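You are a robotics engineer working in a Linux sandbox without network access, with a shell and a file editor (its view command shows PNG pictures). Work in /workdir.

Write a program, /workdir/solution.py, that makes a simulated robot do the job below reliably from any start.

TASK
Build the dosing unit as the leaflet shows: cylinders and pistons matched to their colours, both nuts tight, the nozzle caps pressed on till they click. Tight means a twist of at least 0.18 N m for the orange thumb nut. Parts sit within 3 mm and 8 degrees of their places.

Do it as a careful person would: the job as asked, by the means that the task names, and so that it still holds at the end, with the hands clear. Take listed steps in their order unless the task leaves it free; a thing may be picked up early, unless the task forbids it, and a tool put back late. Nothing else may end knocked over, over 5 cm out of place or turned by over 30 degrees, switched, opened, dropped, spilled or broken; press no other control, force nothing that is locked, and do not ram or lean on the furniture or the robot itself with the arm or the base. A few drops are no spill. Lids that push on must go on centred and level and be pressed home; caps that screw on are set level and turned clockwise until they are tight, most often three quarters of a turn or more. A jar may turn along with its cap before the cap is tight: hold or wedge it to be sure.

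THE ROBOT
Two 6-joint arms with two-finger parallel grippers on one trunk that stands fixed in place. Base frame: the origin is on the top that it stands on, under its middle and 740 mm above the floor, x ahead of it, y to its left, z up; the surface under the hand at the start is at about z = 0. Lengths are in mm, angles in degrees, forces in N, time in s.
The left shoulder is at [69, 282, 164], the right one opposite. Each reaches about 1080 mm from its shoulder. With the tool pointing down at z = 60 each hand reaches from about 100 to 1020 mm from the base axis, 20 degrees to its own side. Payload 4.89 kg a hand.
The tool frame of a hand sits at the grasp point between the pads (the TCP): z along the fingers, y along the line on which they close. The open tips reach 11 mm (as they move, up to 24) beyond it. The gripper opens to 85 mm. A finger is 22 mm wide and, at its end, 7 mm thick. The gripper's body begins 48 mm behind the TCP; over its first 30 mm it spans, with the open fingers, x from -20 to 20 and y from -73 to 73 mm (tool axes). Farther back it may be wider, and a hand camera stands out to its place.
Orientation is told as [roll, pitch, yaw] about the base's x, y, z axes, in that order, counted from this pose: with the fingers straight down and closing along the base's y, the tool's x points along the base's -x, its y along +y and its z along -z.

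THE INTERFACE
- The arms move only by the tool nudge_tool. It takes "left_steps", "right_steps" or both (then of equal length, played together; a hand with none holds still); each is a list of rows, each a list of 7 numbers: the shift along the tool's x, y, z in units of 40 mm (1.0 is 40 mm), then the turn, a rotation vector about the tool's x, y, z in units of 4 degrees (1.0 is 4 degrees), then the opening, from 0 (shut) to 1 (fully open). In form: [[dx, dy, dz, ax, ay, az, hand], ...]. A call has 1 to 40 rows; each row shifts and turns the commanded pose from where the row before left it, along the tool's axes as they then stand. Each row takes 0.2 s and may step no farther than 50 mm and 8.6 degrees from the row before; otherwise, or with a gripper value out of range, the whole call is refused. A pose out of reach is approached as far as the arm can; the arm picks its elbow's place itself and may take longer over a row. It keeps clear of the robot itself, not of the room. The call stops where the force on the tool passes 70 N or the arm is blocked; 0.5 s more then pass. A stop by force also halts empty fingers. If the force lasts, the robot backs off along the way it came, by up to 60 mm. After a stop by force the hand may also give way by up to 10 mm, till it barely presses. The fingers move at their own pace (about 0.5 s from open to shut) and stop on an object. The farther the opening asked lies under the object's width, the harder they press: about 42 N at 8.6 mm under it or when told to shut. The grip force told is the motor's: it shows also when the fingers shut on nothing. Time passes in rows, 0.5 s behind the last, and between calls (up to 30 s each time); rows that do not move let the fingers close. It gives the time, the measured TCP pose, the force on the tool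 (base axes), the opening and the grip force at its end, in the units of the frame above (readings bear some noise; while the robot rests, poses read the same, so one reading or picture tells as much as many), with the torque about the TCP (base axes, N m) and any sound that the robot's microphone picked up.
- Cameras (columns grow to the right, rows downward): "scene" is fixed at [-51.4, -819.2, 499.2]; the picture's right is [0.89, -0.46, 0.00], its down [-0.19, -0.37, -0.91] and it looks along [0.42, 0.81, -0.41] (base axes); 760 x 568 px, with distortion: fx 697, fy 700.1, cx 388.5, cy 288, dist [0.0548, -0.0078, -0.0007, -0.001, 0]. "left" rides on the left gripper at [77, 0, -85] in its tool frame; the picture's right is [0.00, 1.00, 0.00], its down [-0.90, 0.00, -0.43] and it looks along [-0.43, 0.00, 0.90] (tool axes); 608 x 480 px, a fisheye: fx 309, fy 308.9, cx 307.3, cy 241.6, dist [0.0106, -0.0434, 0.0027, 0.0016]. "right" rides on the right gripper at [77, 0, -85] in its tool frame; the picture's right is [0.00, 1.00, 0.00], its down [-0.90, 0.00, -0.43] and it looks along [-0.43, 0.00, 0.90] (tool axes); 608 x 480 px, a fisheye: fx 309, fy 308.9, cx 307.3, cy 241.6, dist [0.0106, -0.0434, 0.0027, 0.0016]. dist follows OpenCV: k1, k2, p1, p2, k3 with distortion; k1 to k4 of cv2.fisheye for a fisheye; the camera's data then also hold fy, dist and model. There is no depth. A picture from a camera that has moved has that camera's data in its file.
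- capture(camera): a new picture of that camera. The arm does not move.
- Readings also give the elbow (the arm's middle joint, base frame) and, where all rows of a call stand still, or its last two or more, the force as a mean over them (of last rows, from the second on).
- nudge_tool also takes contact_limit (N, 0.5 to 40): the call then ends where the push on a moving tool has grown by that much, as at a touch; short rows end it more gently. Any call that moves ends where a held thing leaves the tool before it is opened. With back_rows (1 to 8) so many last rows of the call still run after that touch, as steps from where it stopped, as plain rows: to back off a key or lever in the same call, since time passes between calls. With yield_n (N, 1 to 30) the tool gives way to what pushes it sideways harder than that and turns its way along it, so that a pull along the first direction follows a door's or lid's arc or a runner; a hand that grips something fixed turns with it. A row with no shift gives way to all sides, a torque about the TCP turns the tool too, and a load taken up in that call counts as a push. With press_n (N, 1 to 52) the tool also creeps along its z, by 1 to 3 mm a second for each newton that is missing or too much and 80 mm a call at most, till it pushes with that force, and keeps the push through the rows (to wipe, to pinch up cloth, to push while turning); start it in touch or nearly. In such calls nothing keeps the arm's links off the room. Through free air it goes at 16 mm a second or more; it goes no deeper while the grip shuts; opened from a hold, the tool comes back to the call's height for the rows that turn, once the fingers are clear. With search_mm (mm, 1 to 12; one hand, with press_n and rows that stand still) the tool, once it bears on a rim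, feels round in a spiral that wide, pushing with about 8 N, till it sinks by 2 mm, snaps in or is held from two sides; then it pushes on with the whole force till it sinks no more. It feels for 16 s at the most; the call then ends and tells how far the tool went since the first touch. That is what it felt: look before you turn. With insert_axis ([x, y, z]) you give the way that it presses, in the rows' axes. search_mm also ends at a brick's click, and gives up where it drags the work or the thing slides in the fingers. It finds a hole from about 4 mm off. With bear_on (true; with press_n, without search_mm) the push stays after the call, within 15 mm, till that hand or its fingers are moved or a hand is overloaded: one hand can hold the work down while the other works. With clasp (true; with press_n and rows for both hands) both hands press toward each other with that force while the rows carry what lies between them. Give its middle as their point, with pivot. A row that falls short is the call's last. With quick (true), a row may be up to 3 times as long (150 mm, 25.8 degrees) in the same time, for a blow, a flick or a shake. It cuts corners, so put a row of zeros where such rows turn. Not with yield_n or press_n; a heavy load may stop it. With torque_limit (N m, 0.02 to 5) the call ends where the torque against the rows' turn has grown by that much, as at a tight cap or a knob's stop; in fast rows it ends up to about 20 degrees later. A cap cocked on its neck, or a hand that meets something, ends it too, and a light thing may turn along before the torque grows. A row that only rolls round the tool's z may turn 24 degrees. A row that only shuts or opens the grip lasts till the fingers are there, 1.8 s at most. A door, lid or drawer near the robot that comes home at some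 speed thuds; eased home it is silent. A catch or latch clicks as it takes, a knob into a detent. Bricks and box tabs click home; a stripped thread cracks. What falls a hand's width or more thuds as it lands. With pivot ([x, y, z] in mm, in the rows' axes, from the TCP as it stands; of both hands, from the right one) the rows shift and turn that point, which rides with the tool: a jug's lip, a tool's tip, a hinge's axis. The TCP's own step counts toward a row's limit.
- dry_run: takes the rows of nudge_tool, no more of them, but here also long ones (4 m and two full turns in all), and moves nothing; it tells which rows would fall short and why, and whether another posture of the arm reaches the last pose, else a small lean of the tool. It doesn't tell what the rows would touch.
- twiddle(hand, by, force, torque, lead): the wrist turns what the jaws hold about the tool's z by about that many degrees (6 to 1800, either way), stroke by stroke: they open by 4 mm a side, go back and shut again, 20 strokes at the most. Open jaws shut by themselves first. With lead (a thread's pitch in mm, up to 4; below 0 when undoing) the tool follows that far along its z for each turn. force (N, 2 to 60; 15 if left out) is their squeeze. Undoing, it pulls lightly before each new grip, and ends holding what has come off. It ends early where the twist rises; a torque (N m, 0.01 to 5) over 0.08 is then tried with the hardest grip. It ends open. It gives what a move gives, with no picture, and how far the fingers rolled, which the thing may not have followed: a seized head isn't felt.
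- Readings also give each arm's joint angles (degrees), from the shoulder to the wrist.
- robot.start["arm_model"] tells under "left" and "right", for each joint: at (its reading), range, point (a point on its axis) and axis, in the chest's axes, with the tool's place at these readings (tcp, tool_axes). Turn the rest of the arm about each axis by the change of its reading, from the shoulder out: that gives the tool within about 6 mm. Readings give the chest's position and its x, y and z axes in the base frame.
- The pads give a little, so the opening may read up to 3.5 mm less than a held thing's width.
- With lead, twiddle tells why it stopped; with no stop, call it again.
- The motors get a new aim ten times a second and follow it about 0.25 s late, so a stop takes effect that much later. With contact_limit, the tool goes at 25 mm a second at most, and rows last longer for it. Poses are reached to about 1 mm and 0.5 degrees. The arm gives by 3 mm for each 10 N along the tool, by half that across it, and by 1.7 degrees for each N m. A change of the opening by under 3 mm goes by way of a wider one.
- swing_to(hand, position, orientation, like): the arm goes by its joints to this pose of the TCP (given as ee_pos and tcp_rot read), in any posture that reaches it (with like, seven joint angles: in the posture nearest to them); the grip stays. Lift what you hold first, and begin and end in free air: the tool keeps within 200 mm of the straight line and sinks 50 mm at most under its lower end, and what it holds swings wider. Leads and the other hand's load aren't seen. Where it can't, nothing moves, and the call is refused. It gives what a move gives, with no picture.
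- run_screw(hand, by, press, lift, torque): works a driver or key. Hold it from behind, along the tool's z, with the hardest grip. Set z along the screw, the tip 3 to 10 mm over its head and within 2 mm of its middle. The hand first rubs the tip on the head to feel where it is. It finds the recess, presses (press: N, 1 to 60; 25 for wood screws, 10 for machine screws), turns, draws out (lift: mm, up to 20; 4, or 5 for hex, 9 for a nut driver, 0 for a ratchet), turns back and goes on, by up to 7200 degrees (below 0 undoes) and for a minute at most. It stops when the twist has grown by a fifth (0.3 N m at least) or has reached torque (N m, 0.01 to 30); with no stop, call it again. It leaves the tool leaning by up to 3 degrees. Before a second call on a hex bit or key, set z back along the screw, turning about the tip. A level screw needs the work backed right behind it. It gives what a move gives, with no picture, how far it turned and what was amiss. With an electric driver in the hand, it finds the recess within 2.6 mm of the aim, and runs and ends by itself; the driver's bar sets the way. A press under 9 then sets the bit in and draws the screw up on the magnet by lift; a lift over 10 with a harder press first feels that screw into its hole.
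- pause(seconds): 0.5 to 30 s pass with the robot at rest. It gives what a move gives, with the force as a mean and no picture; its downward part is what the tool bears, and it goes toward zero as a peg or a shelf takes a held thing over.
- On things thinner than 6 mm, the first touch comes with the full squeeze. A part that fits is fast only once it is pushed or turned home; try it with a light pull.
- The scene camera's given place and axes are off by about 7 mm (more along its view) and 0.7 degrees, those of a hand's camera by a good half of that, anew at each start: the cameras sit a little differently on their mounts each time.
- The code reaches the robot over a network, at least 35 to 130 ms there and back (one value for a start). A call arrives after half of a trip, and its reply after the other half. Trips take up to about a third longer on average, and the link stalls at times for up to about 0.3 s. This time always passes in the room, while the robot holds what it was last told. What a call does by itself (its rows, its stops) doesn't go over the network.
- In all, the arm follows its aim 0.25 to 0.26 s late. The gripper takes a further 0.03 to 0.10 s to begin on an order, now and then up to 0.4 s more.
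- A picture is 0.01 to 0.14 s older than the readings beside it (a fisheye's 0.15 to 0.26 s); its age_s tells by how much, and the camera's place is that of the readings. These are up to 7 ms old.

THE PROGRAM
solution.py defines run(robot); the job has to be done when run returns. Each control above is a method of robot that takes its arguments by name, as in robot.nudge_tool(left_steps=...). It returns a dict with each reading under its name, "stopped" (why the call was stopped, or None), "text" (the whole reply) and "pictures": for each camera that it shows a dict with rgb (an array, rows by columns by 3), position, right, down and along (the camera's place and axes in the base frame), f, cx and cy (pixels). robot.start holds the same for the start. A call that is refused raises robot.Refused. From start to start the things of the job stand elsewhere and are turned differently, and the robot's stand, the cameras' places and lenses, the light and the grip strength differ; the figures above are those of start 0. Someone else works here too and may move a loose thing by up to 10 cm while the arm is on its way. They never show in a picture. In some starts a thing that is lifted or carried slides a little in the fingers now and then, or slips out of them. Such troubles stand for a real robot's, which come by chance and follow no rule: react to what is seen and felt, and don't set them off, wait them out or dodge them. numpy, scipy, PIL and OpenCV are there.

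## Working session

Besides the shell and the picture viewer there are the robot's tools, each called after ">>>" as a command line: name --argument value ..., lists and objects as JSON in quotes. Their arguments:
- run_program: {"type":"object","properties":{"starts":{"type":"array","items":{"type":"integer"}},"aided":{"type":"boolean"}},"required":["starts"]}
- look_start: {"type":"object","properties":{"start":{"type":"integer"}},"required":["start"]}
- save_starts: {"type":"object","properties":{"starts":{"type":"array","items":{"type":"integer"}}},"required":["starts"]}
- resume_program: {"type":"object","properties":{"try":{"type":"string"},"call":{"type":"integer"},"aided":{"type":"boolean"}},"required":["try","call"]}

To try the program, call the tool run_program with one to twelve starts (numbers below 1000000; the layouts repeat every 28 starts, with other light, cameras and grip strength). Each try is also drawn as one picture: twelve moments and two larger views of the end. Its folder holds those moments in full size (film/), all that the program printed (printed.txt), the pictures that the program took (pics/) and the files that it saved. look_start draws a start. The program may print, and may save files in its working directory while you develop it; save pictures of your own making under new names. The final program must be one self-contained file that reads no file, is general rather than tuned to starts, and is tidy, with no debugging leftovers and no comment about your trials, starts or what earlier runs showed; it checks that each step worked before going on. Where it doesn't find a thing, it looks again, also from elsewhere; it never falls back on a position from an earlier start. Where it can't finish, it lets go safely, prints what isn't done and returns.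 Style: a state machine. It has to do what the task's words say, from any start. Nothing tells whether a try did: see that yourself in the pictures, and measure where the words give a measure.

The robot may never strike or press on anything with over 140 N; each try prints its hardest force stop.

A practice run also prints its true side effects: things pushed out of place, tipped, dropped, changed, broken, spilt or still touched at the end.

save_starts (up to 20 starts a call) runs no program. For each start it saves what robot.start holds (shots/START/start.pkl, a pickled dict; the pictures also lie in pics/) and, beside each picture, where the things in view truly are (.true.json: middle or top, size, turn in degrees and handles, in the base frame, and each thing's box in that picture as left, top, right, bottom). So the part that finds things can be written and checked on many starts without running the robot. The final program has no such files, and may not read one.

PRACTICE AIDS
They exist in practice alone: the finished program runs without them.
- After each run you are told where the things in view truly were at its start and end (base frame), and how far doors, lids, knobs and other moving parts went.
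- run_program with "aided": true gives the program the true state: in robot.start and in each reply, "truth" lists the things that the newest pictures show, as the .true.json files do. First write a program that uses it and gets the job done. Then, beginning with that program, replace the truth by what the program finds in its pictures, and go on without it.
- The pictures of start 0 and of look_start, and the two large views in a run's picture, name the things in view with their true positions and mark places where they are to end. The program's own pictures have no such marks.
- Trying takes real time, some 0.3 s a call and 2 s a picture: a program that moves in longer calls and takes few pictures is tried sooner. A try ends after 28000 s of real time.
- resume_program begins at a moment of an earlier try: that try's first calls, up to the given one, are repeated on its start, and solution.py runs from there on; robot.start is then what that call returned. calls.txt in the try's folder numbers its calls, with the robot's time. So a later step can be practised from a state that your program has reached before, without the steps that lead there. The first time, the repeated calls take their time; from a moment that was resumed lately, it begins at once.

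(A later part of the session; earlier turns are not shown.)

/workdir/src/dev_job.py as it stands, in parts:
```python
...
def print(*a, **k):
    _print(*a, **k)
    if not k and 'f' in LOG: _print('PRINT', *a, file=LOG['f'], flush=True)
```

```bash
cd /workdir && cat src/m4_finding.py
```

```text
# ---------------------------------------------------------------- finding parts in pictures

BULK = OTHER  # grey that belongs to something too broad to be a nozzle
SLIGHT_MATCH, FAINT_MATCH, GOOD_MATCH, CLEAR_MATCH, SURE_MATCH = 0.2, 0.35, 0.5, 0.74, 0.88
USUAL_SHARE, USUAL_GRAIN = 0.7, 0.45  # of a part's outline: how much shows as edges, and how well it follows them
VERBOSE = False  # DEV


def agreement(colour):
    """How well each label seen (columns) bears out each label expected (rows)."""
    table = np.full((12, 10), -0.8)
    table[PAINT, [GREY, DARK, BULK, MAT]] = -0.3, 0.0, -0.3, -1
    table[GREY, [GREY, DARK, BULK, MAT]] = 1, 0.4, 0, -0.8
    table[DARK, [GREY, DARK, BULK]] = 0.5, 1, 0.5
    table[OUTSIDE] = 0.3
    table[OUTSIDE, MAT] = 1
    if colour == GREY:
        table[OUTSIDE, GREY] = -0.3
    else:
        table[[PAINT, GREY, DARK, OUTSIDE], colour] = 1, 0, 0, -1
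    table[:, HIDDEN] = 0
    return table


def bustle(view, where):
    """How thickly edges that run in different ways lie in some pixels of a view."""
    plain = view.grain * (where & ~ndimage.binary_dilation(~np.isin(view.labels, (MAT, GREY, DARK)), iterations=3))
    return ndimage.gaussian_filter(np.abs(plain), 5) - np.abs(ndimage.gaussian_filter(plain, 5))


def mark_slim(view, known):
    """Gives a view the specks where a grey part may be, and labels with known solids hidden and broad grey as bulk."""
    shape = view.labels.shape
    pixels = np.dstack(np.mgrid[0.5:shape[0]:2, 0.5:shape[1]:2][::-1])
    rays = view.rays(pixels)
    depths = known.cast(view.origin, rays.reshape(-1, 3)).reshape(pixels.shape[:2])
    on_plate = np.abs(view.origin[2] + depths * rays[..., 2] - PLATE_TOP) < 1
    taken, low = (cv2.dilate(cv2.resize(mask.astype(np.uint8), shape[::-1]), np.ones((size, size))) > 0
                  for mask, size in ((depths < 1e4, 3), (on_plate, 9)))
    busy = bustle(view, low)
    mat = (view.labels == MAT).astype(np.float32)
    weights = cv2.blur(mat, (41, 41))[..., None] + 1e-3
    contrast = np.log((view.image + 2) / (cv2.blur(view.image * mat[..., None], (41, 41)) / weights + 2))
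    steel = (mat > 0) & (contrast[..., 0] - contrast[..., 2] + 0.3 * contrast[..., 1].clip(0) > 0.11)
    labels = np.where(steel, GREY, view.labels)
    grey = np.isin(labels, (GREY, DARK)) & ~taken
    pixels_per_mm = cv2.resize(view.focal[0] / norm(view.at_height(pixels[::4, ::4], 12) - view.origin), shape[::-1])
    girth = cv2.distanceTransform(grey.astype(np.uint8), cv2.DIST_L2, 5) / pixels_per_mm
    bulk = cv2.distanceTransform((girth < 13).astype(np.uint8), cv2.DIST_L2, 5) / pixels_per_mm < 14
    view.slim = np.where(taken, HIDDEN, np.where(grey & bulk, BULK, labels))
    view.specks = (view.slim != BULK) & (girth > 3) & (girth == ndimage.maximum_filter(girth, 11))
    view.specks |= (busy > 0.42) & (busy == ndimage.maximum_filter(busy, 15))


def match(shape, colour, view, keys, axes):
    """How well a view shows a shape with its key point and axis at each of some guesses, up to 1."""
    toward = unit(view.origin - keys)
    rise = (toward * axes).sum(1)
    which = np.rint(np.degrees(np.arccos(np.clip(rise, -1, 1))) / 10).astype(int)
    front = unit(toward - rise[:, None] * axes + 1e-6)
    facing = np.stack([front, np.cross(axes, front), axes], 1)
    points, expected, discs = (column[which] for column in shape.portraits)
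    seen = view.labels_at(keys[:, None] + points @ facing, view.slim if colour == GREY else None)
    marks, shown = agreement(colour)[expected, seen], seen != HIDDEN

    def mean(chosen):
        return (marks * chosen).sum(1) / np.maximum((shown & chosen).sum(1), 0.6 * chosen.sum(1) + 0.01)

    weakest = inside = mean(discs >= 0)
    for disc in shape.telling:
        weakest = np.where((discs == disc).sum(1) > 5, np.minimum(weakest, mean(discs == disc)), weakest)
    outside, edges = mean(discs < 0), np.zeros(len(keys))
    blind = np.clip(2 - 2.3 * shown.mean(1), 0, 1) * (colour == GREY)  # in front of a known solid only edges tell
    some = (blind > 0) | ((colour != GREY) & (weakest > 0.3) & (outside < 0.7))
    if some.any():
        points, tangents = (column[which[some]] @ facing[some] for column in shape.sketches)
        edges[some] = np.minimum(along_grain(view, keys[some, None] + points, tangents) / USUAL_GRAIN, 1.1)
    if colour != GREY:
        outside += np.clip(1 - outside / 0.7, 0, 1) * edges
    return (1 - blind) * (0.3 * inside + 0.35 * weakest + 0.35 * outside) + blind * edges


def along_grain(view, points, tangents):
    """How well each of some outlines runs along a view's edges."""
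    pixels = view.project(points)
    ways = unit(view.project(points + 0.1 * tangents) - pixels) @ [-1j, -1]
    columns, rows = np.rint(pixels).astype(int).clip(0, np.array(view.labels.shape[::-1]) - 1).transpose(2, 0, 1)
    return (view.grain[rows, columns] * ways ** 2).real.mean(1)


def witnesses(views, point, screens, most=5):
    """The nearest views that show a point, each from another place."""
    found = []
    for view in sorted(views, key=lambda view: norm(view.origin - point)):
        if (len(found) < most and unit(view.origin - point)[2] > 0.4
                and all(norm(view.origin - other.origin) > 20 for other in found)
                and (view.labels_at(circle(point, Z, 10, 6)[0]) != HIDDEN).all()
                and not screens.hide(point, view.origin)):
            found.append(view)
    return found


def joint_match(shape, colour, views, keys, axes):
    marks = np.sort([match(shape, colour, view, keys, axes) for view in views], axis=0)
    return marks[max(0, len(views) - 3):].mean(0)


def seeds(view, colour):
    """Pixels where a part of this colour may be."""
    mask, least = (view.specks, 1) if colour == GREY else (view.labels == colour, 15)
    _, _, stats, middles = cv2.connectedComponentsWithStats((mask & ~view.fingers).astype(np.uint8))
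    return middles[1:][stats[1:, cv2.CC_STAT_AREA] >= least]


def slanted(turn, rise):
    turn, rise = np.radians(np.broadcast_arrays(turn, rise))
    return np.stack([np.cos(turn) * np.cos(rise), np.sin(turn) * np.cos(rise), np.sin(rise)], -1)


def attitudes(shape):
    """The ways that a shape may rest, as turn and rise of its axis: lying, on either end, leaning."""
    ways = [lattice(np.arange(0, 360, 7.5 if shape is NOZZLE else 15), [shape.lying])]
    if shape is not NOZZLE:
        ways.append([[0, 90], [0, -90]])
    if shape.length > 30:
        ways.append(lattice(np.arange(0, 360, 30.0), [-65, -40, -20, 25, 45, 65]))
    return np.concatenate(ways)


def is_steady(shape, rise):
    return np.isin(rise, (90, -90, shape.lying))


def odds(shape, rise):
    """What is added to the match for the way that a shape rests: upright is likely, leaning is not."""
    return np.where(rise == 90, 0.08, np.where(is_steady(shape, rise), 0, -0.1))


def scatter(guess, steps, random):
    """Some numbers, and many others round them."""
    return guess + np.r_[np.zeros((1, len(guess))), steps * random.normal(size=(59, len(guess)))]


def improve(shape, colour, views, guess, floor, needed):
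    """Moves a guess (key point, turn, rise) about till it matches best; it stays on the floor, if there is one.

    Gives a list with the match and the frame, which is empty if the match is less than needed.
    """
    random, steps = np.random.default_rng(0), np.array([1, 1, 1, 3, 3 * ~is_steady(shape, guess[4])])
    for spread in (3, 2.5, 1.8, 1.2, 0.7):
        trials = scatter(guess, spread * steps, random)
        axes = slanted(*trials[:, 3:].T)
        if floor is not None:
            trials[:, 2] = floor + shape.rest_height(axes)
        marks = joint_match(shape, colour, views, trials[:, :3], axes) + odds(shape, guess[4])
        guess = trials[marks.argmax()]
        if spread < 2 and marks.max() < needed:
            return []
    return [(marks.max(), resting_frame(shape, guess[:3], *guess[3:]))]


def guesses_at(shape, colour, view, pixel, views, world):
    """A few guesses at a part near a pixel, each resting in another way, as (match, frame)."""
    def is_possible(frame, slack):
        """Whether there is room for the part, and something to lean on if it leans."""
        part = Part(shape, colour, frame)
        return world.has_room(part.key) and (is_steady(shape, part.rise) or
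                                             -slack < world.props.clearance(carry_spheres(frame, shape.spheres)) < 7)

    ways = np.repeat(attitudes(shape), 3, axis=0)
    axes = slanted(*ways.T)
    floors = world.floor_at(view.at_height(pixel, PLATE_TOP + shape.radius)) * is_steady(shape, ways[:, 1])
    keys = view.at_height(pixel, (floors + shape.rest_height(axes))[:, None])
    keys += unit((keys - view.origin) * [1, 1, 0]) * np.resize([0, 0.35, 0.8], len(keys))[:, None] * shape.radius
    marks = match(shape, colour, view, keys, axes) + odds(shape, ways[:, 1])
    leaders, found = [], []
    for index in np.argsort(-marks):
        key, (turn, rise) = keys[index], ways[index]
        if marks[index] < 0.15 or len(leaders) == 4:
            break
        is_new = all(axes[index] @ axes[other] < 0.85 or ways[other, 1] != rise == shape.lying for other in leaders)
        if is_new and is_possible(resting_frame(shape, key, turn, rise), 30):
            leaders.append(index)
            shown = witnesses(views, key + shape.radius * Z, world.screens)
            if shown and joint_match(shape, colour, shown, key[None], axes[index, None])[0] > 0.05:
                needed = max([GOOD_MATCH] + [mark for mark, _ in found]) - 0.2
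                better = improve(shape, colour, shown, np.r_[key, turn, rise], floors[index], needed)
                found += [guess for guess in better if is_possible(guess[1], 6)]
    return found


def guesses_aloft(shape, colour, view, pixel, views, world):
    """Guesses at a painted part that rests on other things in any way: the other views tell how high it is."""
    places = view.at_height(pixel, np.arange(8, 120, 7.0)[:, None])
    votes = sum(other.labels_at(circle(places[:, None], Z, 3, 6)[0]) == colour for other in views).mean(1)
    places = places[votes >= 0.6 * votes.max()]
    shown, found = witnesses(views, places[-1] + shape.radius * Z, world.screens, most=3), []
    ways = lattice(np.arange(len(places)), np.arange(0, 360, 20), np.arange(-78, 83, 20))
    axes, toward = slanted(*ways[:, 1:].T), -view.rays(pixel)
    keys = places[ways[:, 0]] - 0.8 * shape.radius * unit(toward - (axes @ toward)[:, None] * axes)
    free = (keys[:, 2] > shape.rest_height(axes) - 4) & (world.screens.nearest(keys) > 0.5 * shape.radius)
    if len(shown) > 1 and free.any():
        ways, keys, axes = ways[free], keys[free], axes[free]
        marks = joint_match(shape, colour, shown, keys, axes)
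        for _ in range(3):
            index = marks.argmax()
            if marks[index] > FAINT_MATCH:
                found += improve(shape, colour, shown, np.r_[keys[index], ways[index, 1:]], None, FAINT_MATCH)
            marks[axes @ axes[index] > 0.7] = 0
    return [(mark, frame) for mark, frame in found if world.has_room(carry(frame, Z * shape.key_height))]


def resting_frame(shape, key, turn, rise):
    axis = slanted(turn, rise)
    return axial_frame(key - axis * shape.key_height, axis)


def search(shape, colour, views, world):
    """All places where the views show such a part, best first, as (match, frame); the edges count toward the match."""
    guesses, found = [], []
    if colour == GREY:
        for view in views:
            mark_slim(view, world.known())
    for view in views:
        for pixel in seeds(view, colour):
            ray = view.rays(pixel)
            beside = [mark * is_steady(shape, lead.rise) for mark, lead in guesses
                      if norm(np.cross(lead.key - view.origin, ray)) < shape.radius + 2]
            if ray[2] > -0.45 or np.count_nonzero(beside) > 7 or max(beside, default=0) > SURE_MATCH:
                continue
            if world.has_room(view.at_height(pixel, shape.radius)) or shape.length > 30:
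                fresh = guesses_at(shape, colour, view, pixel, views, world)
                if colour != GREY and max(beside + [mark for mark, _ in fresh], default=0) < CLEAR_MATCH:
                    fresh += guesses_aloft(shape, colour, view, pixel, views, world)
                guesses += [(mark, Part(shape, colour, frame)) for mark, frame in fresh if mark > GOOD_MATCH]
    for _, lead in sorted(guesses, key=lambda guess: -guess[0]):
        if len(found) < 30 and all(norm(lead.frame[:3, 3] - frame[:3, 3]) > 4 for _, frame in found):
            shown = witnesses(views, lead.summit, world.screens)
            found += [(rate(lead, shown, world.screens), lead.frame)] if shown else []
    return sorted(found, key=lambda lead: -lead[0])


def search_slab(slab, floor, views, world):
    """The match and frame of the likeliest place of a slab: a dark block with the mat or the unit along its sides."""
    aloft = floor >= PLATE_TOP
    xs, ys = np.arange(-40, world.wall - 40, 3.0), np.arange(-600, 600, 3.0)
    if aloft:
        xs, ys = world.base[0, 3] + np.arange(-220, 160, 3.0), world.base[1, 3] + np.arange(-260, 260, 3.0)
    cells = lattice(xs, ys, [floor + slab.length - 2])
    dark, mat, count = np.zeros((3, len(cells)), np.float32)
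    for view in views:
        sombre = np.isin(view.labels, (GREY, DARK)) & (view.image.max(2) < 115)
        seen = view.labels_at(cells, np.where(sombre, DARK, np.where(view.labels == DARK, GREY, view.labels)))
        good = (seen != HIDDEN) & (norm(cells[:, :2] - view.origin[:2]) < 0.9 * view.origin[2])
        dark += good & (seen == DARK)
        mat += good & (seen != DARK if aloft else seen == MAT)
        count += good
    dark, mat = ((votes / np.maximum(count, 1)).reshape(len(xs), len(ys)) for votes in (dark, mat))
    grid, best = 3.0 * np.mgrid[-43:44, -43:44].transpose(1, 2, 0), (-1, None)
    for yaw in np.arange(-90, 90, 2.5):
        side, along = (np.abs(grid @ rotation(Z * yaw)[:2, :2]) - (slab.radius, slab.half_length)).transpose(2, 0, 1)
        inside = (side < -1) & (along < 0)
        beside = (side > 4) & (side < 10) & (along < 0)
        ends = (side < 0) & (along > 3) & (along < 12)
        marks = (cv2.filter2D(dark, -1, 0.65 * inside / inside.sum() - 0.2 * ends / ends.sum())
                 + cv2.filter2D(mat, -1, 0.35 * beside / beside.sum() - 0.5 * inside / inside.sum()))
        if marks.max() > best[0]:
            best = marks.max(), level_frame(*cells[marks.argmax(), :2], floor, yaw)
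    return best


def bar_contrast(views, middles, axes):
    """How much darker the views are inside the bar's outline than beyond it, up to 1, for each of some guesses."""
    spine = middles[:, None] + np.linspace(-1, 1, 24)[:, None] * (BAR.half_length - 5) * axes[:, None, :, 1]
    ends, marks = spine[:, [0, -1]], []
    for view in views:
        out = unit(np.cross(axes[:, None, :, 1], spine - view.origin))
        half = (np.abs(out @ axes) @ [BAR.radius, 0, BAR.key_height])[..., None]
        inner, outer = ([spine + side * (half + more) * out for side in (1, -1)] for more in (-3, 3))
        sides = view.contrast(np.hstack(inner), np.hstack(outer))
        tips = view.contrast(ends, ends + 11 * unit(ends - middles[:, None]))
        marks.append(0.8 * sides.mean(1) + 0.2 * tips.mean(1))
    return np.mean(marks, axis=0)


def perch_bar(frame, views):
    """Moves and tips a guess at the bar's frame about till it stands out best in some views."""
    random, guess = np.random.default_rng(0), np.zeros(6)
    for spread in np.geomspace(8, 0.4, 24):
        trials = scatter(guess, spread * np.array([0.6, 1, 1, 0.5, 2, 0.4]), random)
        axes = frame[:3, :3] @ Rotation.from_euler('yxz', trials[:, [4, 3, 5]], degrees=True).as_matrix()
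        middles = carry(frame, trials[:, :3] + Z * BAR.key_height)
        best = (bar_contrast(views, middles, axes) - 0.0005 * norm(trials[:, 3:5])).argmax()
        guess = trials[best]
    return pose(middles[best] - BAR.key_height * axes[best, :, 2], axes[best])


def search_bar(views, world):
    """Places where the bar may lie, on its rest, the mat or the unit, best first, as (match, frame)."""
    found = []
    for floor in (BAR_REST, 0, PLATE_TOP, (PLATE_TOP + RAIL_TOP) / 2, RAIL_TOP, POST_TOP):
        if any(mark > SURE_MATCH for mark, _ in found):
            break
        mark, frame = search_slab(BAR, floor, views, world)
        shown = witnesses(views, carry(frame, Z * BAR.length), world.screens) or views[:3]
        for bias, frame in [(0, frame)] + [(-0.08, perch_bar(frame, shown))] * (len(shown) > 1):
            lead = Part(BAR, DARK, frame)
            share = refine(lead, shown, world.screens, (8, 4, 2, 1.5))
            log('      bar lead', floor, round(mark, 2), round(share, 2), lead.key, lead.rise)  # DEV
            if world.screens.nearest(lead.key[None])[0] > 0 and lead.key[2] > 0:
                found.append((mark + bias + share - USUAL_SHARE, lead.frame))
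    return sorted(found, key=lambda lead: -lead[0])


def outline_among(shape, others):
    """An outline of a shape that leaves out what other solids or the fingers hide."""
    def outline(view, frame):
        points, tangents = shape.outline(view, frame)
        ways = carry(frame, points) - view.origin
        shown = (others.cast(view.origin, unit(ways)) > norm(ways) - 1) & (view.labels_at(view.origin + ways) != HIDDEN)
        return points[shown], tangents[shown]

    return outline


def refine(part, views, others, reaches=(4, 2, 1.5)):
    """Fits a part's frame to the edges in some views; gives the share of its outline that was found."""
    shape, key, turn, rise = part.shape, part.key, bearing(part.axis), part.rise
    if isinstance(shape, Slab):
        old, doubt = part.frame, [5, 5, 2, 3, 1, 0.3] if rise > 89 else [8, 12, 8, 3, 5, 2 * len(views)]

        def locate(numbers):
            return old @ pose(numbers[:3], rotation(numbers[[4, 5, 3]]))
    else:
        free, doubt = ~is_steady(shape, rise), [5, 5, 1.5, 10, 8]

        def locate(numbers):
            return resting_frame(shape, key + numbers[:3] * [1, 1, free], turn + numbers[3], rise + numbers[4] * free)

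    numbers, share = fit_edges(views, outline_among(shape, others), locate, np.zeros(len(doubt)), doubt, reaches)
    part.frame = locate(numbers)
    return share


def rate(part, views, others, reaches=(4, 2, 1.5)):
    """Fits a round part to the edges in some views; gives its match there, to which the edges count."""
    share = refine(part, views, others, reaches)
    mark = joint_match(part.shape, part.colour, views, part.key[None], part.axis[None])[0] + odds(part.shape, part.rise)
    log('      rate', part, round(mark, 2), round(share, 2), part.key, part.axis) if VERBOSE else None  # DEV
    return mark + share - USUAL_SHARE


def recheck(part, views, world):
    """Corrects a loose part's frame by close views; tells whether the part is there."""
    shape, colour, others = part.shape, part.colour, world.known(part)
    if shape is BAR:
        return refine(part, views, others, (8, 4, 2, 1.5)) > 0.4
    if colour == GREY:
        for view in views:
            mark_slim(view, others)
    best = rate(part, views, others, (6, 3, 1.5))
    log('recheck', part, round(best, 2), part.key, part.axis)  # DEV
    if best < (SURE_MATCH if is_steady(shape, part.rise) else GOOD_MATCH) or shape.length < 30:
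        for _, frame in guesses_at(shape, colour, views[0], views[0].project(part.key), views, world):
            rival = Part(shape, colour, frame)
            mark = rate(rival, views, others, (6, 3, 1.5))
            if mark > max(best + 0.02, CLEAR_MATCH):
                log('   other', round(mark, 2), rival.key, rival.axis)  # DEV
                best, part.frame = mark, rival.frame
    return best > (FAINT_MATCH if part.doubtful else SLIGHT_MATCH)


def sight_shift(part, frame, shifts, views, others):
    """About which of some shifts fits a part's frame to some views; and the share of its outline that is then found."""
    shape, outline = part.shape, outline_among(part.shape, others)
    marks = [sharpness(views, outline, shifted(frame, shift)) for shift in shifts] - 0.003 * norm(shifts)
    if part.painted:
        keys = carry(frame, Z * shape.key_height) + shifts
        marks += 0.5 * joint_match(shape, part.colour, views, keys, np.tile(frame[:3, 2], (len(keys), 1)))
    return fit_edges(views, outline, lambda by: shifted(frame, by), shifts[marks.argmax()], [0.4, 0.4, 1.5], (3, 1.5))


def sight_slide(part, frame, ways, view, others):
    """How a held part has slid along one of some ways; None if it has not. A slide toward the camera counts little."""
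    slide, share = sight_shift(part, frame, np.concatenate([ways * length for length in range(-8, 23)]), [view], others)
    ray = unit(carry(view.tool, 15 * Z) - view.origin)
    log('   hold', part, slide, round(share, 2), round(norm(slide - 0.8 * (slide @ ray) * ray), 1)) if norm(slide - 0.8 * (slide @ ray) * ray) > 1.5 or share < 0.5 else None  # DEV
    return slide if share > 0.45 and norm(slide - 0.8 * (slide @ ray) * ray) > 1.8 else None


def sight_in_seat(part, views, world):
    """How high above its seat the views show a part; None if it is not there."""
    shape = part.shape
    heights = np.arange(0, min(20, SEATS[shape].mouth - SEATS[shape].home) + 1)
    shift, share = sight_shift(part, part.seat, heights[:, None] * Z, views, world.known(part))
    band = circle(carry(part.seat, shift + Z * shape.key_height), Z, 0.9 * shape.radius)[0]
    painted = any(np.mean(view.labels_at(band) == part.colour) > 0.2 for view in views)
    log('   seat', part, 'shift', shift, 'share', round(share, 2), painted)  # DEV
    return shift[2] if (painted and share > 0.5 if part.painted else share > 0.58) else None
```

```bash
cd /workdir && ls runs | tail -12; ls runs/027* | head -30; cat src/dev_job.py; cat t_p.py
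```

```text
026_start3102
026_start3104
026_start3105
026_start3107
027_start3122
027_start3123
027_start3125
027_start3127
027_start3130
027_start3132
027_start3133
027_start3135
runs/027_start3122:
calls.txt
film
film.png
log.txt
meta.jsonl
moves.txt
pics
printed.txt
solution.py

runs/027_start3123:
calls.txt
film
film.png
log.txt
meta.jsonl
moves.txt
pics
printed.txt
solution.py

runs/027_start3125:
calls.txt
film
film.png
log.txt
meta.jsonl
moves.txt
pics


DEV = dict(state='', job=None, n=0, pics=0)
def _wrap_state(name):
    f = getattr(Job, name)
    def g(self):
        DEV['state'], DEV['job'] = name, self
        r = self.arms['left'].readings; t = time.process_time()
        try:
            out = f(self)
        except Setback as e:
            log(f'!! SETBACK in {name}: {e}'); raise
        finally:
            if time.process_time() - t > 8: log(f'   ({name} took {time.process_time() - t:.0f}s cpu)')
        if name == 'survey':
            log('base', self.world.base[:3, 3], bearing(self.world.base[:3, 0]), 'wall', self.world.wall, 'strangers', len(self.world.strangers))
            for p in self.world.parts: log('  ', p, None if p.frame is None else (p.key, p.axis))
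        if name == 'choose' and out == self.approach:
            p = self.plan; h = p.hold
            log(f'== t{r["t"]:.0f} call {DEV["n"]} {p.part} {p.part.key} {p.side} c{p.cost:.0f} slant', 'F' if h.depth < 0 else 'N' if h.width < 5 else round(np.degrees(np.arctan2(h.axes[2, 0], -h.axes[2, 2]))), f'g{p.pick_gap - h.width:.0f}/{p.place_gap - h.width:.0f} lift {p.lift} to', p.target.frame[:3, 3])
        if name in ('find', 'recover', 'finish'): log(f'** {name} done t{r["t"]:.0f} call {DEV["n"]}')
        return out
    g.__name__ = name
    setattr(Job, name, g)
for _n in [n for n, f in vars(Job).items() if callable(f) and f.__code__.co_argcount == 1 and n not in ('run', 'make_way') and not n.startswith('_')]: _wrap_state(_n)
_call = Arm.call
def _dev_call(self, control, **kw):
    s = _call(self, control, **kw); DEV['n'] += 1; r = self.readings
    if 'calls' not in LOG: LOG['calls'] = open('moves.txt', 'w')
    print(DEV['n'], DEV['state'], control, self.side, len(kw.get(self.side + '_steps', [])), 't', r['t'], r[self.side + '_ee_pos'], r[self.side + '_tcp_rot'], 'F', r[self.side + '_force'], 'M', r[self.side + '_wrist_torque'], 'gap', self.gap, r[self.side + '_grasp_force'], self.heard, s or '', file=LOG['calls'], flush=True)
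    if control == 'twiddle' or (s and (DEV['state'] != 'insert' or 'as much as was asked' not in s)): log('   ', DEV['n'], control, s and s[:110], r[self.side + '_ee_pos'], self.gap, self.heard)
    if control == 'twiddle': print(r['text'], file=LOG['calls'])
    return s
Arm.call = _dev_call
def _dev_look(self):
    r = self.robot.capture(camera=self.side); DEV['n'] += 1; DEV['pics'] += 1
    job = DEV['job']; plan = job.plan
    if 'meta' not in LOG: LOG['meta'] = open('meta.jsonl', 'w')
    L = lambda a: None if a is None else np.round(a, 4).tolist()
    m = dict(tag=DEV['state'], call=DEV['n'], side=self.side, tool=self.tool.tolist(), gap=self.gap, t=self.readings['t'], truth=r.get('truth'), correction=L(self.eye.correction), grip=L(job.grip))
    if plan: m.update(part=job.world.parts.index(plan.part), name=str(plan.part), frame=L(plan.part.frame), target=L(plan.target.frame), point=L(plan.hold.point), haxes=L(plan.hold.axes), width=plan.hold.width, lift=float(plan.lift),
                      parts=[(L(p.frame), bool(p.seated)) for p in job.world.parts])
    print(json.dumps(m), file=LOG['meta'], flush=True)
    return View(self.eye, r['pictures'][self.side], self.tool, self.gap)
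Arm.look = _dev_look
_print = print
def print(*a, **k):
    _print(*a, **k)
    if not k and 'f' in LOG: _print('PRINT', *a, file=LOG['f'], flush=True)
import sys,glob,os,json
from util import *
# montage of pictures of a run: t_p.py run scale crop(x0,y0,x1,y1|-) calls...
d=glob.glob('runs/'+sys.argv[1]+'*')[0]; k=float(sys.argv[2]); box=None if sys.argv[3]=='-' else list(map(int,sys.argv[3].split(',')))
M=[json.loads(l) for l in open(d+'/meta.jsonl')]
fs=sorted((f for f in glob.glob(d+'/pics/*.png') if not os.path.basename(f).startswith('000_')), key=lambda f:int(os.path.basename(f).split('_')[0]))
F={m['call']:(f,m) for f,m in zip(fs,M)}; ims=[]
for c in map(int,sys.argv[4:]):
    f,m=F[min(F,key=lambda n:abs(n-c))]; im=load(f)
    if box: im=im[box[1]:box[3],box[0]:box[2]]
    im=cv2.resize(im,None,fx=k,fy=k,interpolation=cv2.INTER_CUBIC); ims.append(label(im.copy(),f'{m["call"]} {m["tag"]}',s=.5))
n=max(1,min(len(ims),1300//ims[0].shape[1]))
while len(ims)%n: ims.append(ims[0]*0)
save('v/p.png',np.vstack([np.hstack(ims[i:i+n]) for i in range(0,len(ims),n)]))
```

```bash
cd /workdir && grep -n "seat\b\|^==\|SETBACK\|PRINT\|^\*\*" runs/027_start3122/log.txt | cut -c1-190 | head -120; awk '$1>=395 && $1<=420' runs/027_start3122/moves.txt | cut -c1-260
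```

```text
37:== t89 call 50 yellow cylinder [331.75 195.41  39.15] left c2 slant 0 g14/8 lift 0.0 to [425.03 -14.06  12.  ]
40:   seat yellow cylinder shift [-0.59 -0.09 -0.  ] share 0.78 True
41:== t147 call 65 green cylinder [472.36 264.52  39.15] left c2 slant 0 g14/8 lift 0.0 to [424.97  39.94  12.  ]
44:PRINT transfer: test drop
45:** recover done t167 call 79
47:** find done t183 call 87
48:== t183 call 87 green cylinder [399.3   20.26  43.1 ] right c7 slant 90 g14/8 lift 0.0 to [ 564.15 -310.     14.9 ]
52:== t220 call 105 red cylinder [458.31 327.79  39.15] left c2 slant 0 g14/8 lift 0.0 to [424.92  93.94  12.  ]
55:!! SETBACK in transfer: the left arm was stopped on its way up: stopped in row 7 (left hand): the held thing left the tool; the commanded pose is now the measured one
56:PRINT transfer: the left arm was stopped on its way up: stopped in row 7 (left hand): the held thing left the tool; the commanded pose is now the measured one
57:** recover done t236 call 114
59:** find done t254 call 122
60:== t254 call 122 green cylinder [ 525.82 -308.91   14.9 ] right c17 slant 55 g14/8 lift 3.0 to [424.97  39.94  12.  ]
63:   seat green cylinder shift [ 0.16 -0.13 -0.44] share 0.8 False
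64:   seat green cylinder shift [-0.02 -0.28  0.17] share 0.66 False
65:PRINT the green cylinder did not stay in its place
66:   seat green cylinder shift [-0.09 -0.31  0.29] share 0.66 False
83:** find done t328 call 152
84:== t328 call 152 red cylinder [457.18 272.8   14.9 ] right c20 slant -55 g14/8 lift 0.0 to [424.92  93.94  12.  ]
87:!! SETBACK in transfer: the right arm did not get through: stopped in row 1 (right hand): the held thing left the tool; the commanded pose is now the measured one
88:PRINT transfer: the right arm did not get through: stopped in row 1 (right hand): the held thing left the tool; the commanded pose is now the measured one
89:** recover done t352 call 163
95:** find done t377 call 172
96:== t377 call 172 red cylinder [455.37 252.11  14.9 ] left c25 slant 55 g14/8 lift 0.0 to [424.92  93.94  12.  ]
99:   seat red cylinder shift [ 0.16 -0.19  1.41] share 0.65 False
100:   seat red cylinder shift [0.4  0.5  0.01] share 0.64 False
101:PRINT the red cylinder did not stay in its place
102:   seat green cylinder shift [-0.62 -0.31 -0.21] share 0.7 True
103:   seat red cylinder shift [ 0.32  0.46 -0.07] share 0.64 False
108:** find done t439 call 199
109:   seat red cylinder shift [ 0.27  0.29 -0.88] share 0.82 True
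110:** find done t477 call 220
111:== t477 call 220 yellow piston [ 300.89 -250.71   55.6 ] right c4 slant 15 g14/8 lift 3.0 to [425.03 -14.06  22.  ]
114:   seat yellow piston shift [ 0.11  0.04 -1.2 ] share 0.84 True
115:== t508 call 235 green piston [ 314.65 -165.28   55.6 ] right c4 slant 0 g14/8 lift 3.0 to [424.97  39.94  22.  ]
118:   seat green piston shift [-0.81  0.76 -0.05] share 0.9 True
119:== t537 call 253 red piston [154.58 -77.35  55.6 ] right c4 slant 0 g14/8 lift 3.0 to [424.92  93.94  22.  ]
122:   seat red piston shift [ 0.35 -0.08 -1.16] share 0.84 True
123:== t564 call 269 drive bar [268.23 171.24  15.66] left c4 slant 0 g14/8 lift 0.0 to [424.97  39.94  87.  ]
125:   seat drive bar shift [ 0.02 -0.72  0.03] share 0.79 True
126:== t595 call 287 nut [489.38  57.01  11.7 ] left c5 slant 0 g14/8 lift 0.0 to [424.87 137.94  95.  ]
132:   seat nut shift [0.09 0.38 0.64] share 0.82 True
133:== t776 call 307 nut [194.64  53.91  11.7 ] left c3 slant 0 g14/8 lift 0.0 to [425.08 -58.06  95.  ]
136:PRINT transfer: test drop
137:** recover done t793 call 319
138:** find done t816 call 328
140:** find done t855 call 350
141:PRINT no grip was found for the nut
142:** find done t878 call 356
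144:** find done t918 call 378
145:PRINT no grip was found for the nut
147:** find done t942 call 384
149:** find done t982 call 406
150:== t982 call 406 nut [401.67 -57.73  34.3 ] right c27 slant 145 g14/8 lift 3.0 to [195.   23.3  13.3]
153:!! SETBACK in grasp: the fingers met something on their way down to the nut
154:PRINT grasp: the fingers met something on their way down to the nut
155:** recover done t1003 call 413
156:!! SETBACK in find: the right arm did not get through: it fell short
157:PRINT find: the right arm did not get through: it fell short
158:** recover done t1011 call 416
159:PRINT the nut was not found
160:PRINT Not done: nut, nozzle, nozzle, nozzle, cap, cap, cap
161:** finish done t1015 call 417
396 find nudge_tool left 17 t 966.5 [400.3, 504.1, 396.2] [0.1, -0.1, 29.8] F [0.0, -0.1, 0.6] M [-0.01, 0.03, 0.0] gap 84.7 0.0  
397 find nudge_tool right 9 t 969.0 [328.9, -369.4, 331.4] [-0.3, 0.0, 0.0] F [0.2, 0.0, -0.4] M [0.0, 0.02, 0.0] gap 85.1 0.0  
399 find nudge_tool right 9 t 971.5 [468.9, -340.9, 329.8] [0.1, 0.0, -0.1] F [-0.5, 1.2, 0.4] M [0.01, -0.03, 0.0] gap 85.1 0.0  
401 find nudge_tool right 11 t 974.4 [470.7, -108.8, 329.0] [0.1, 0.0, -0.1] F [-0.2, 0.1, 0.1] M [0.0, 0.02, -0.01] gap 85.1 0.0  
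403 find nudge_tool right 10 t 977.1 [290.1, -91.7, 330.7] [0.1, 0.0, -0.1] F [-0.3, 0.6, -0.1] M [0.02, -0.04, 0.0] gap 85.1 0.0  
405 find nudge_tool right 21 t 982.0 [211.7, -150.0, 329.4] [-0.2, -0.2, -119.8] F [0.1, 0.3, 0.9] M [0.03, -0.01, 0.02] gap 85.1 0.1  
407 hover nudge_tool right 19 t 997.1 [394.8, -53.5, 111.5] [1.3, -35.8, -15.5] F [-1.8, 4.2, 14.3] M [0.36, -0.24, 0.06] gap 43.4 3.6  
409 grasp nudge_tool right 6 t 999.2 [393.4, -58.7, 80.0] [-1.0, -34.3, -14.6] F [-0.5, -0.4, -0.2] M [-0.01, -0.04, 0.01] gap 42.5 0.1  
410 grasp nudge_tool right 2 t 1000.1 [393.5, -56.2, 86.2] [-0.7, -34.7, -14.7] F [-2.8, -1.6, -3.5] M [-0.12, 0.1, 0.01] gap 42.2 0.0  
411 grasp nudge_tool right 2 t 1001.1 [394.0, -56.1, 86.5] [-0.3, -34.8, -14.7] F [-3.5, -1.4, -3.9] M [-0.09, 0.04, 0.02] gap 42.2 0.1  
412 grasp nudge_tool right 9 t 1002.6 [396.4, -54.2, 78.7] [0.1, -35.1, -15.1] F [-0.5, 0.0, 0.8] M [-0.01, 0.0, -0.04] gap 42.3 0.0  stopped in row 5 (right hand): the force on the tool changed by as much as was asked; the commanded pose now lies on the row's
414 let_go nudge_tool right 1 t 1003.4 [395.8, -55.1, 78.6] [0.1, -35.0, -15.0] F [-0.1, -0.2, -0.7] M [0.03, 0.01, 0.0] gap 42.3 0.0  
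415 let_go nudge_tool right 7 t 1005.3 [391.4, -55.1, 113.4] [-2.8, -32.9, -12.9] F [-11.9, 0.5, -36.5] M [-0.65, 1.01, 0.26] gap 41.5 0.1  
416 find nudge_tool right 26 t 1011.3 [405.0, -103.6, 143.2] [3.0, 1.8, -90.7] F [0.0, 0.3, -0.2] M [0.0, -0.01, -0.03] gap 85.0 0.1  
417 finish nudge_tool right 17 t 1015.4 [399.6, -502.6, 398.5] [-0.1, 0.0, -30.0] F [0.2, -0.1, -0.4] M [-0.04, -0.03, 0.03] gap 85.0 0.1  
```

```bash
cd /workdir && python3 t_p.py 027_start3122 1 - 408 413 && sed -n 150,156p runs/027_start3122/log.txt | cut -c1-200; ls runs/027_start3122/film; cat src/m3_shapes.py
```

```text
== t982 call 406 nut [401.67 -57.73  34.3 ] right c27 slant 145 g14/8 lift 3.0 to [195.   23.3  13.3]
recheck nut 0.36 [401.45 -57.63  34.3 ] [ 0. -0. -1.]
    412 nudge_tool stopped in row 5 (right hand): the force on the tool changed by as much as was asked; the commanded pose now l [396.4, -54.2, 78.7] 42.3 
!! SETBACK in grasp: the fingers met something on their way down to the nut
PRINT grasp: the fingers met something on their way down to the nut
** recover done t1003 call 413
!! SETBACK in find: the right arm did not get through: it fell short
00_0s.png
01_25s.png
02_64s.png
03_123s.png
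04_153s.png
05_203s.png
06_298s.png
07_377s.png
08_472s.png
09_584s.png
10_883s.png
11_1015s.png


# ---------------------------------------------------------------- the parts' shapes

PAINT, OUTSIDE = 10, 11  # in a shape's portrait: its own colour, and what lies round it


def axial_frame(foot, axis):
    return pose(foot, np.transpose([*across(unit(axis)), unit(axis)]))


def box(frame, low, high):
    """A solid: its frame at its middle, its half sizes, and whether it is round."""
    low, high = np.array(low, float), np.array(high, float)
    return frame @ pose((low + high) / 2), (high - low) / 2, False


def pillar(frame, x, y, low, high, radius):
    return frame @ pose((x, y, (low + high) / 2)), np.array([radius, radius, (high - low) / 2]), True


def pierce(starts, ways, radius):
    """How far rays go till they enter and leave an endless cylinder round z."""
    square = (ways[..., :2] ** 2).sum(-1) + 1e-12
    nearest = -(starts[..., :2] * ways[..., :2]).sum(-1) / square
    room = nearest ** 2 - ((starts[..., :2] ** 2).sum(-1) - radius ** 2) / square
    half = np.sign(room) * np.sqrt(np.abs(room))
    return nearest - half, nearest + half


class Solids:
    """Boxes and cylinders to keep clear of."""

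    def __init__(self, solids):
        frames, self.halves, self.round = (np.array(column) for column in zip(*solids))
        self.middles, self.axes = frames[:, None, :3, 3], frames[:, :3, :3]

    def distances(self, points, which=slice(None)):
        local = np.abs((points - self.middles[which]) @ self.axes[which])
        is_round = self.round[which, None]
        local[..., 0] = np.where(is_round, np.hypot(local[..., 0], local[..., 1]), local[..., 0])
        beyond = local - self.halves[which, None]
        beyond[..., 1] = np.where(is_round, -1e3, beyond[..., 1])
        return np.sqrt((np.maximum(beyond, 0) ** 2).sum(-1)) + np.minimum(beyond.max(-1), 0)

    def nearest(self, points):
        """Each of many points' distance from the nearest solid."""
        return np.concatenate([self.distances(some).min(0) for some in np.array_split(points, 1 + len(points) // 1000)])

    def clearance(self, spheres, enough=20.0):
        """The smallest gap between some spheres and the solids, up to a gap that is enough."""
        middle = spheres[:, :3].mean(0)
        size = (norm(spheres[:, :3] - middle) + spheres[:, 3]).max()
        near = self.distances(middle[None])[:, 0] < size + enough
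        return min(enough, (self.distances(spheres[:, :3], near) - spheres[:, 3]).min()) if near.any() else enough

    def cast(self, origin, rays):
        """How far each ray from a point goes till it meets a solid; inf if it meets none."""
        depth = np.full(len(rays), np.inf)
        for middle, axes, half, is_round in zip(self.middles[:, 0], self.axes, self.halves, self.round):
            room = norm(middle - origin) ** 2 - half @ half
            near = np.flatnonzero(rays @ (middle - origin) > (np.sqrt(room) if room > 0 else -np.inf))
            start, ways = (origin - middle) @ axes, rays[near] @ axes + 1e-9
            ends = (-half - start) / ways, (half - start) / ways
            enter, leave = np.minimum(*ends).max(1), np.maximum(*ends).min(1)
            if is_round:
                first, last = pierce(start, ways, half[0])
                enter, leave = np.maximum(enter, first), np.minimum(leave, last)
            depth[near] = np.minimum(depth[near], np.where((enter < leave) & (enter > 0), enter, np.inf))
        return depth

    def hide(self, point, eye):
        """Whether a solid stands between a point and an eye."""
        return self.cast(eye, unit(point - eye)[None])[0] < norm(point - eye) - 6


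class Shape:
    """A round part as a stack of discs (from, to, radius, label), counted from its lower end."""

    def __init__(self, name, discs, key, lying, face_rings=()):
        self.name, self.discs, self.face_rings = name, np.array(discs, float), face_rings
        self.length = self.discs[-1, 1]
        low, high, self.radius, _ = self.discs[key]
        self.key_height = (low + high) / 2  # the middle of the disc that it is known and held by
        self.telling = [key] if self.discs[key, 3] == PAINT else range(len(discs))  # discs that must show
        self.lying = lying  # how steeply its axis rises when it lies on its side
        self.portraits, self.sketches = ([np.array(column) for column in zip(*map(draw, range(0, 181, 10)))]
                                         for draw in (self.portrait, self.sketch))
        self.spheres = np.concatenate([beads(Z * (low + inset), Z * (high - inset), 1.25 * radius, 4)
                                       for low, high, radius, _ in self.discs if high - low > 2
                                       for inset in [min(0.7 * radius, (high - low) / 2)]])

    def solids(self, frame):
        return [pillar(frame, 0, 0, low, high, radius) for low, high, radius, _ in self.discs if high - low > 2]

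    def cast(self, starts, ways, shrink=0.0):
        """How far each ray goes to the shape's skin (inf if it misses), and the disc it meets."""
        low, high, radius = (self.discs[:, k, None] for k in range(3))
        first, last = pierce(starts, ways, radius - shrink)
        rise = ways[:, 2] + 1e-9
        ends = (low + shrink - starts[:, 2]) / rise, (high - shrink - starts[:, 2]) / rise
        enter, leave = np.maximum(first, np.minimum(*ends)), np.minimum(last, np.maximum(*ends))
        enter = np.where((enter < leave) & (leave > 0), enter, np.inf)
        return enter.min(0), enter.argmin(0)

    def portrait(self, angle):
        """Points that show from this angle to the axis, the labels that they should bear, and their discs."""
        toward = rotation(Y * angle) @ Z
        side = np.arange(-45, 45.1, 0.5)
        grid = lattice(side, side)
        starts = Z * self.length / 2 + grid @ [Y, np.cross(toward, Y)] + 100 * toward
        depth, disc = self.cast(starts, np.tile(-toward, (len(starts), 1)))
        hit = np.isfinite(depth).reshape(len(side), -1)
        gap, nearest = ndimage.distance_transform_edt(~hit, 0.5, return_indices=True)
        depth = depth.reshape(hit.shape)[tuple(nearest)].ravel()
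        points = starts - depth[:, None] * toward
        labels = self.discs[disc, 3].astype(int)
        for height, radius, label in self.face_rings:
            labels[(np.abs(points[:, 2] - height) < 0.01) & (norm(points[:, :2]) < radius)] = label
        labels[~hit.ravel()] = OUTSIDE
        mirroring = (labels == GREY) & (np.abs(points[:, 1]) > 0.6 * self.discs[disc, 2])
        inside = np.flatnonzero(ndimage.binary_erosion(hit).ravel() & ~mirroring)
        weight = 1 / np.sqrt(np.bincount(disc[inside])[disc[inside]])
        picks = np.searchsorted(np.cumsum(weight) / weight.sum(), (np.arange(64) + 0.5) / 64)
        outside = np.flatnonzero((gap > 1.5) & (gap < 3.6))
        chosen = np.r_[inside[picks], outside[np.linspace(0, len(outside) - 1, 40).astype(int)]]
        return points[chosen] - Z * self.key_height, labels[chosen], np.where(hit.ravel(), disc, -1)[chosen]

    def sketch(self, angle):
        """Points and tangents of the outline that shows from this angle to the axis."""
        points, tangents = self.outline_from(Z * self.key_height + 250 * rotation(Y * angle) @ Z)
        picks = np.linspace(0, len(points) - 1, 60).astype(int)
        return points[picks] - Z * self.key_height, tangents[picks]

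    def outline(self, view, frame):
        """The rims and sides that show in a view, as points and tangents in the shape's frame."""
        return self.outline_from(carry(inverse(frame), view.origin))

    def outline_from(self, eye):
        rims = {(height, radius) for low, high, radius, _ in self.discs for height in (low, high)}
        points, tangents = [], []
        for height, radius in sorted(rims) + [ring[:2] for ring in self.face_rings]:
            rim, outward = circle(Z * height, Z, radius, int(8 + 2 * radius))
            points.append(rim)
            tangents.append(np.cross(Z, outward))
        for low, high, radius, _ in self.discs:
            if norm(eye[:2]) > 1.5 * radius:
                graze = np.degrees(np.arccos(radius / norm(eye[:2])))
                heights = np.arange(low + 1.5, high - 1, 2.0)[:, None]
                for turn in (graze, -graze):
                    points.append(radius * heading(bearing(eye) + turn) + heights * Z)
                    tangents.append(np.tile(Z, (len(heights), 1)))
        points, tangents = np.concatenate(points), np.concatenate(tangents)
        shows = np.isinf(self.cast(points, unit(eye - points), 0.1)[0])
        return points[shows], tangents[shows]

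    def rest_height(self, axes):
        """The height of the key point over a floor that the shape touches."""
        rise = axes[..., 2, None]
        ends = self.discs[:, :2].ravel() - self.key_height
        return (np.repeat(self.discs[:, 2], 2) * np.sqrt(np.clip(1 - rise ** 2, 0, 1)) - ends * rise).max(-1)


CYLINDER = Shape('cylinder', [(0, 1.5, 13.5, GREY), (1.5, 28.3, 14.9, GREY), (28.3, 50, 14.9, PAINT),
                              (50, 55.8, 14.9, GREY)], 2, 0, [(55.8, 6.5, GREY)])
PISTON = Shape('piston', [(0, 1.5, 4.5, GREY), (1.5, 47, 5.9, GREY), (47, 64.2, 10.9, PAINT), (64.2, 70.3, 3.5, GREY)],
               2, 6.2)
NUT = Shape('nut', [(0, 5.6, 7.8, PAINT), (5.6, 17.8, 13.3, PAINT)], 1, 0,
            [(0, 3.7, GREY), (17.8, 8.1, GREY), (17.8, 3.1, GREY)])
NOZZLE = Shape('nozzle', [(0, 34, 2, GREY), (34, 50, 7.9, GREY), (50, 59, 3.9, GREY)], 1, 0)
CAP = Shape('cap', [(0, 0.8, 7, PAINT), (0.8, 14.8, 7.8, PAINT), (14.8, 16, 6.4, PAINT)], 1, 0, [(0, 4, DARK)])


class Slab:
    """A dark block with holes (x, y, radius): it lies along its frame's y, with its underside at z = 0."""

    def __init__(self, name, half_width, half_length, thickness, holes):
        self.name, self.holes = name, holes
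        self.radius, self.half_length, self.length = half_width, half_length, thickness
        self.key_height, end = thickness / 2, half_length - 5
        self.spheres = np.concatenate([beads((x, -end, self.key_height), (x, end, self.key_height), 7, 23)
                                       for x in (6 - half_width, half_width - 6)])

    def solids(self, frame):
        return [box(frame, (-self.radius, -self.half_length, 0), (self.radius, self.half_length, self.length))]

    def outline(self, view, frame):
        eye = carry(inverse(frame), view.origin)
        near, far = (self.length - 0.3, 0.3) if eye[2] > 0 else (0.3, self.length - 0.3)
        points, tangents = [], []
        for outward, along, half, span in ((X, Y, self.radius, self.half_length - 7),
                                           (Y, X, self.half_length, self.radius - 4)):
            steps = np.linspace(-span, span, max(12, int(span / 3)))[:, None]
            for side in (outward, -outward):
                height = far if eye @ side > half else near
                points.append(side * half + steps * along + height * Z)
                tangents.append(np.tile(along, (len(steps), 1)))
        for x, y, radius in self.holes:
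            rim, outward = circle(np.array([x, y, near]), Z, radius, 16)
            points.append(rim)
            tangents.append(np.cross(Z, outward))
        return np.concatenate(points), np.concatenate(tangents)


BAR = Slab('drive bar', 13, 112, 8, [(0, -POST_Y, 4.2), (0, -PITCH, 6), (0, 0, 6), (0, PITCH, 6), (0, POST_Y, 4.2)])
RACK = Slab('rack', 42, 70, 28, [])
BAR_REST = 12.0  # the height at which the bar lies at first


class Part:
    """A part of the unit. Its frame is None while nobody knows where it is."""

    def __init__(self, shape, colour, frame=None, seat=None):
        self.shape, self.colour, self.frame, self.seat = shape, colour, frame, seat
        self.seated, self.tries = False, 0
        self.doubtful = False  # whether its frame rests on a weak match
        self.cramped = False  # whether it has to be moved before the unit grows up beside it
        self.near_seat = False  # whether it has been lowered toward its seat
        self.fast = False  # whether it has clicked home or been twisted tight
        self.failures = []  # the sides and tool poses at which a try with it has failed
        self.daring = 0.0  # how much closer than usual the hand may go to things, to get at it
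        self.bumps = []  # solids where the fingers met something on their way to it

    def __str__(self):
        return f'{COLOUR_NAMES[self.colour]} {self.shape.name}' if self.colour in COLOUR_NAMES else self.shape.name

    @property
    def painted(self):
        return self.colour not in (GREY, DARK)

    @property
    def axis(self):
        return self.frame[:3, 2]

    @property
    def rise(self):
        return round(90 - angle_between(self.axis, Z), 1)

    @property
    def key(self):
        return carry(self.frame, Z * self.shape.key_height)

    @property
    def summit(self):
        """A point just over the part's key point."""
        return self.key + Z * min(self.shape.radius, self.shape.length)

    @property
    def solids(self):
        return [] if self.frame is None else self.shape.solids(self.frame)
```

View /workdir/v/p.png

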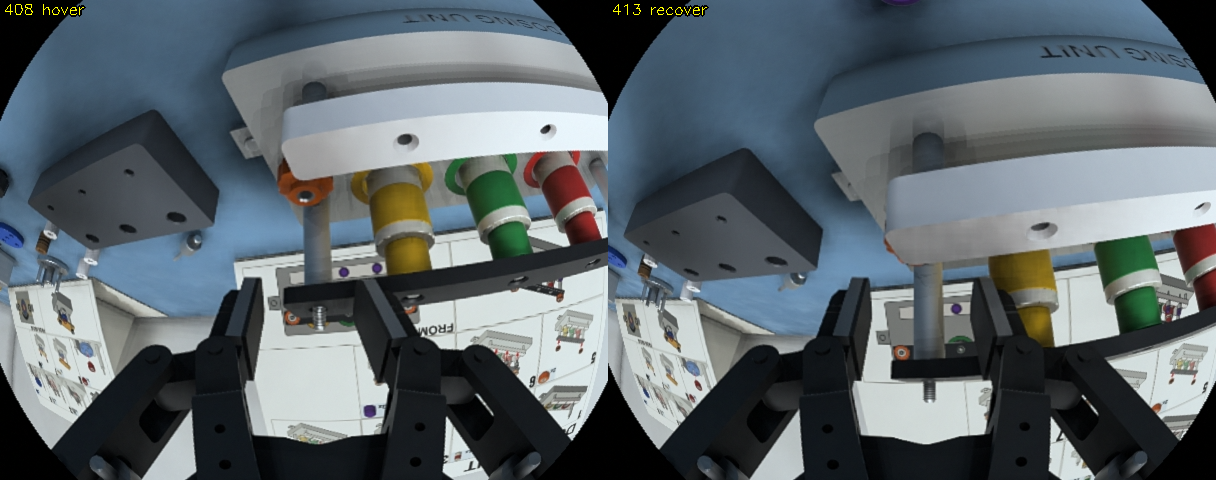

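```bash
cd /workdir && python3 - <<'E'
import json
M=[json.loads(l) for l in open('runs/027_start3122/meta.jsonl')]
print([(m['call'],m['tag']) for m in M if 125<m['call']<150 or 180<m['call']<200])
E
grep -h "seat .*False" runs/02[0-7]*/log.txt | grep -v "nozzle\|bar" | head -30; grep -h "seat .*True" runs/02[0-7]*/log.txt | grep -v "nozzle\|bar" | wc -l
```

```text
[(129, 'grasp'), (132, 'check_hold'), (139, 'release'), (142, 'release'), (144, 'release'), (146, 'release'), (148, 'find'), (181, 'check_hold'), (187, 'release'), (189, 'release'), (191, 'release'), (193, 'release'), (195, 'find'), (197, 'find'), (199, 'find')]
   seat green cylinder shift [ 0.16 -0.13 -0.44] share 0.8 False
   seat green cylinder shift [-0.02 -0.28  0.17] share 0.66 False
   seat green cylinder shift [-0.09 -0.31  0.29] share 0.66 False
   seat red cylinder shift [ 0.16 -0.19  1.41] share 0.65 False
   seat red cylinder shift [0.4  0.5  0.01] share 0.64 False
   seat red cylinder shift [ 0.32  0.46 -0.07] share 0.64 False
316
```

```bash
cd /workdir && python3 t_p.py 027_start3122 0.7 - 139 142 144 146 187 189
```

```text
(no output)
```

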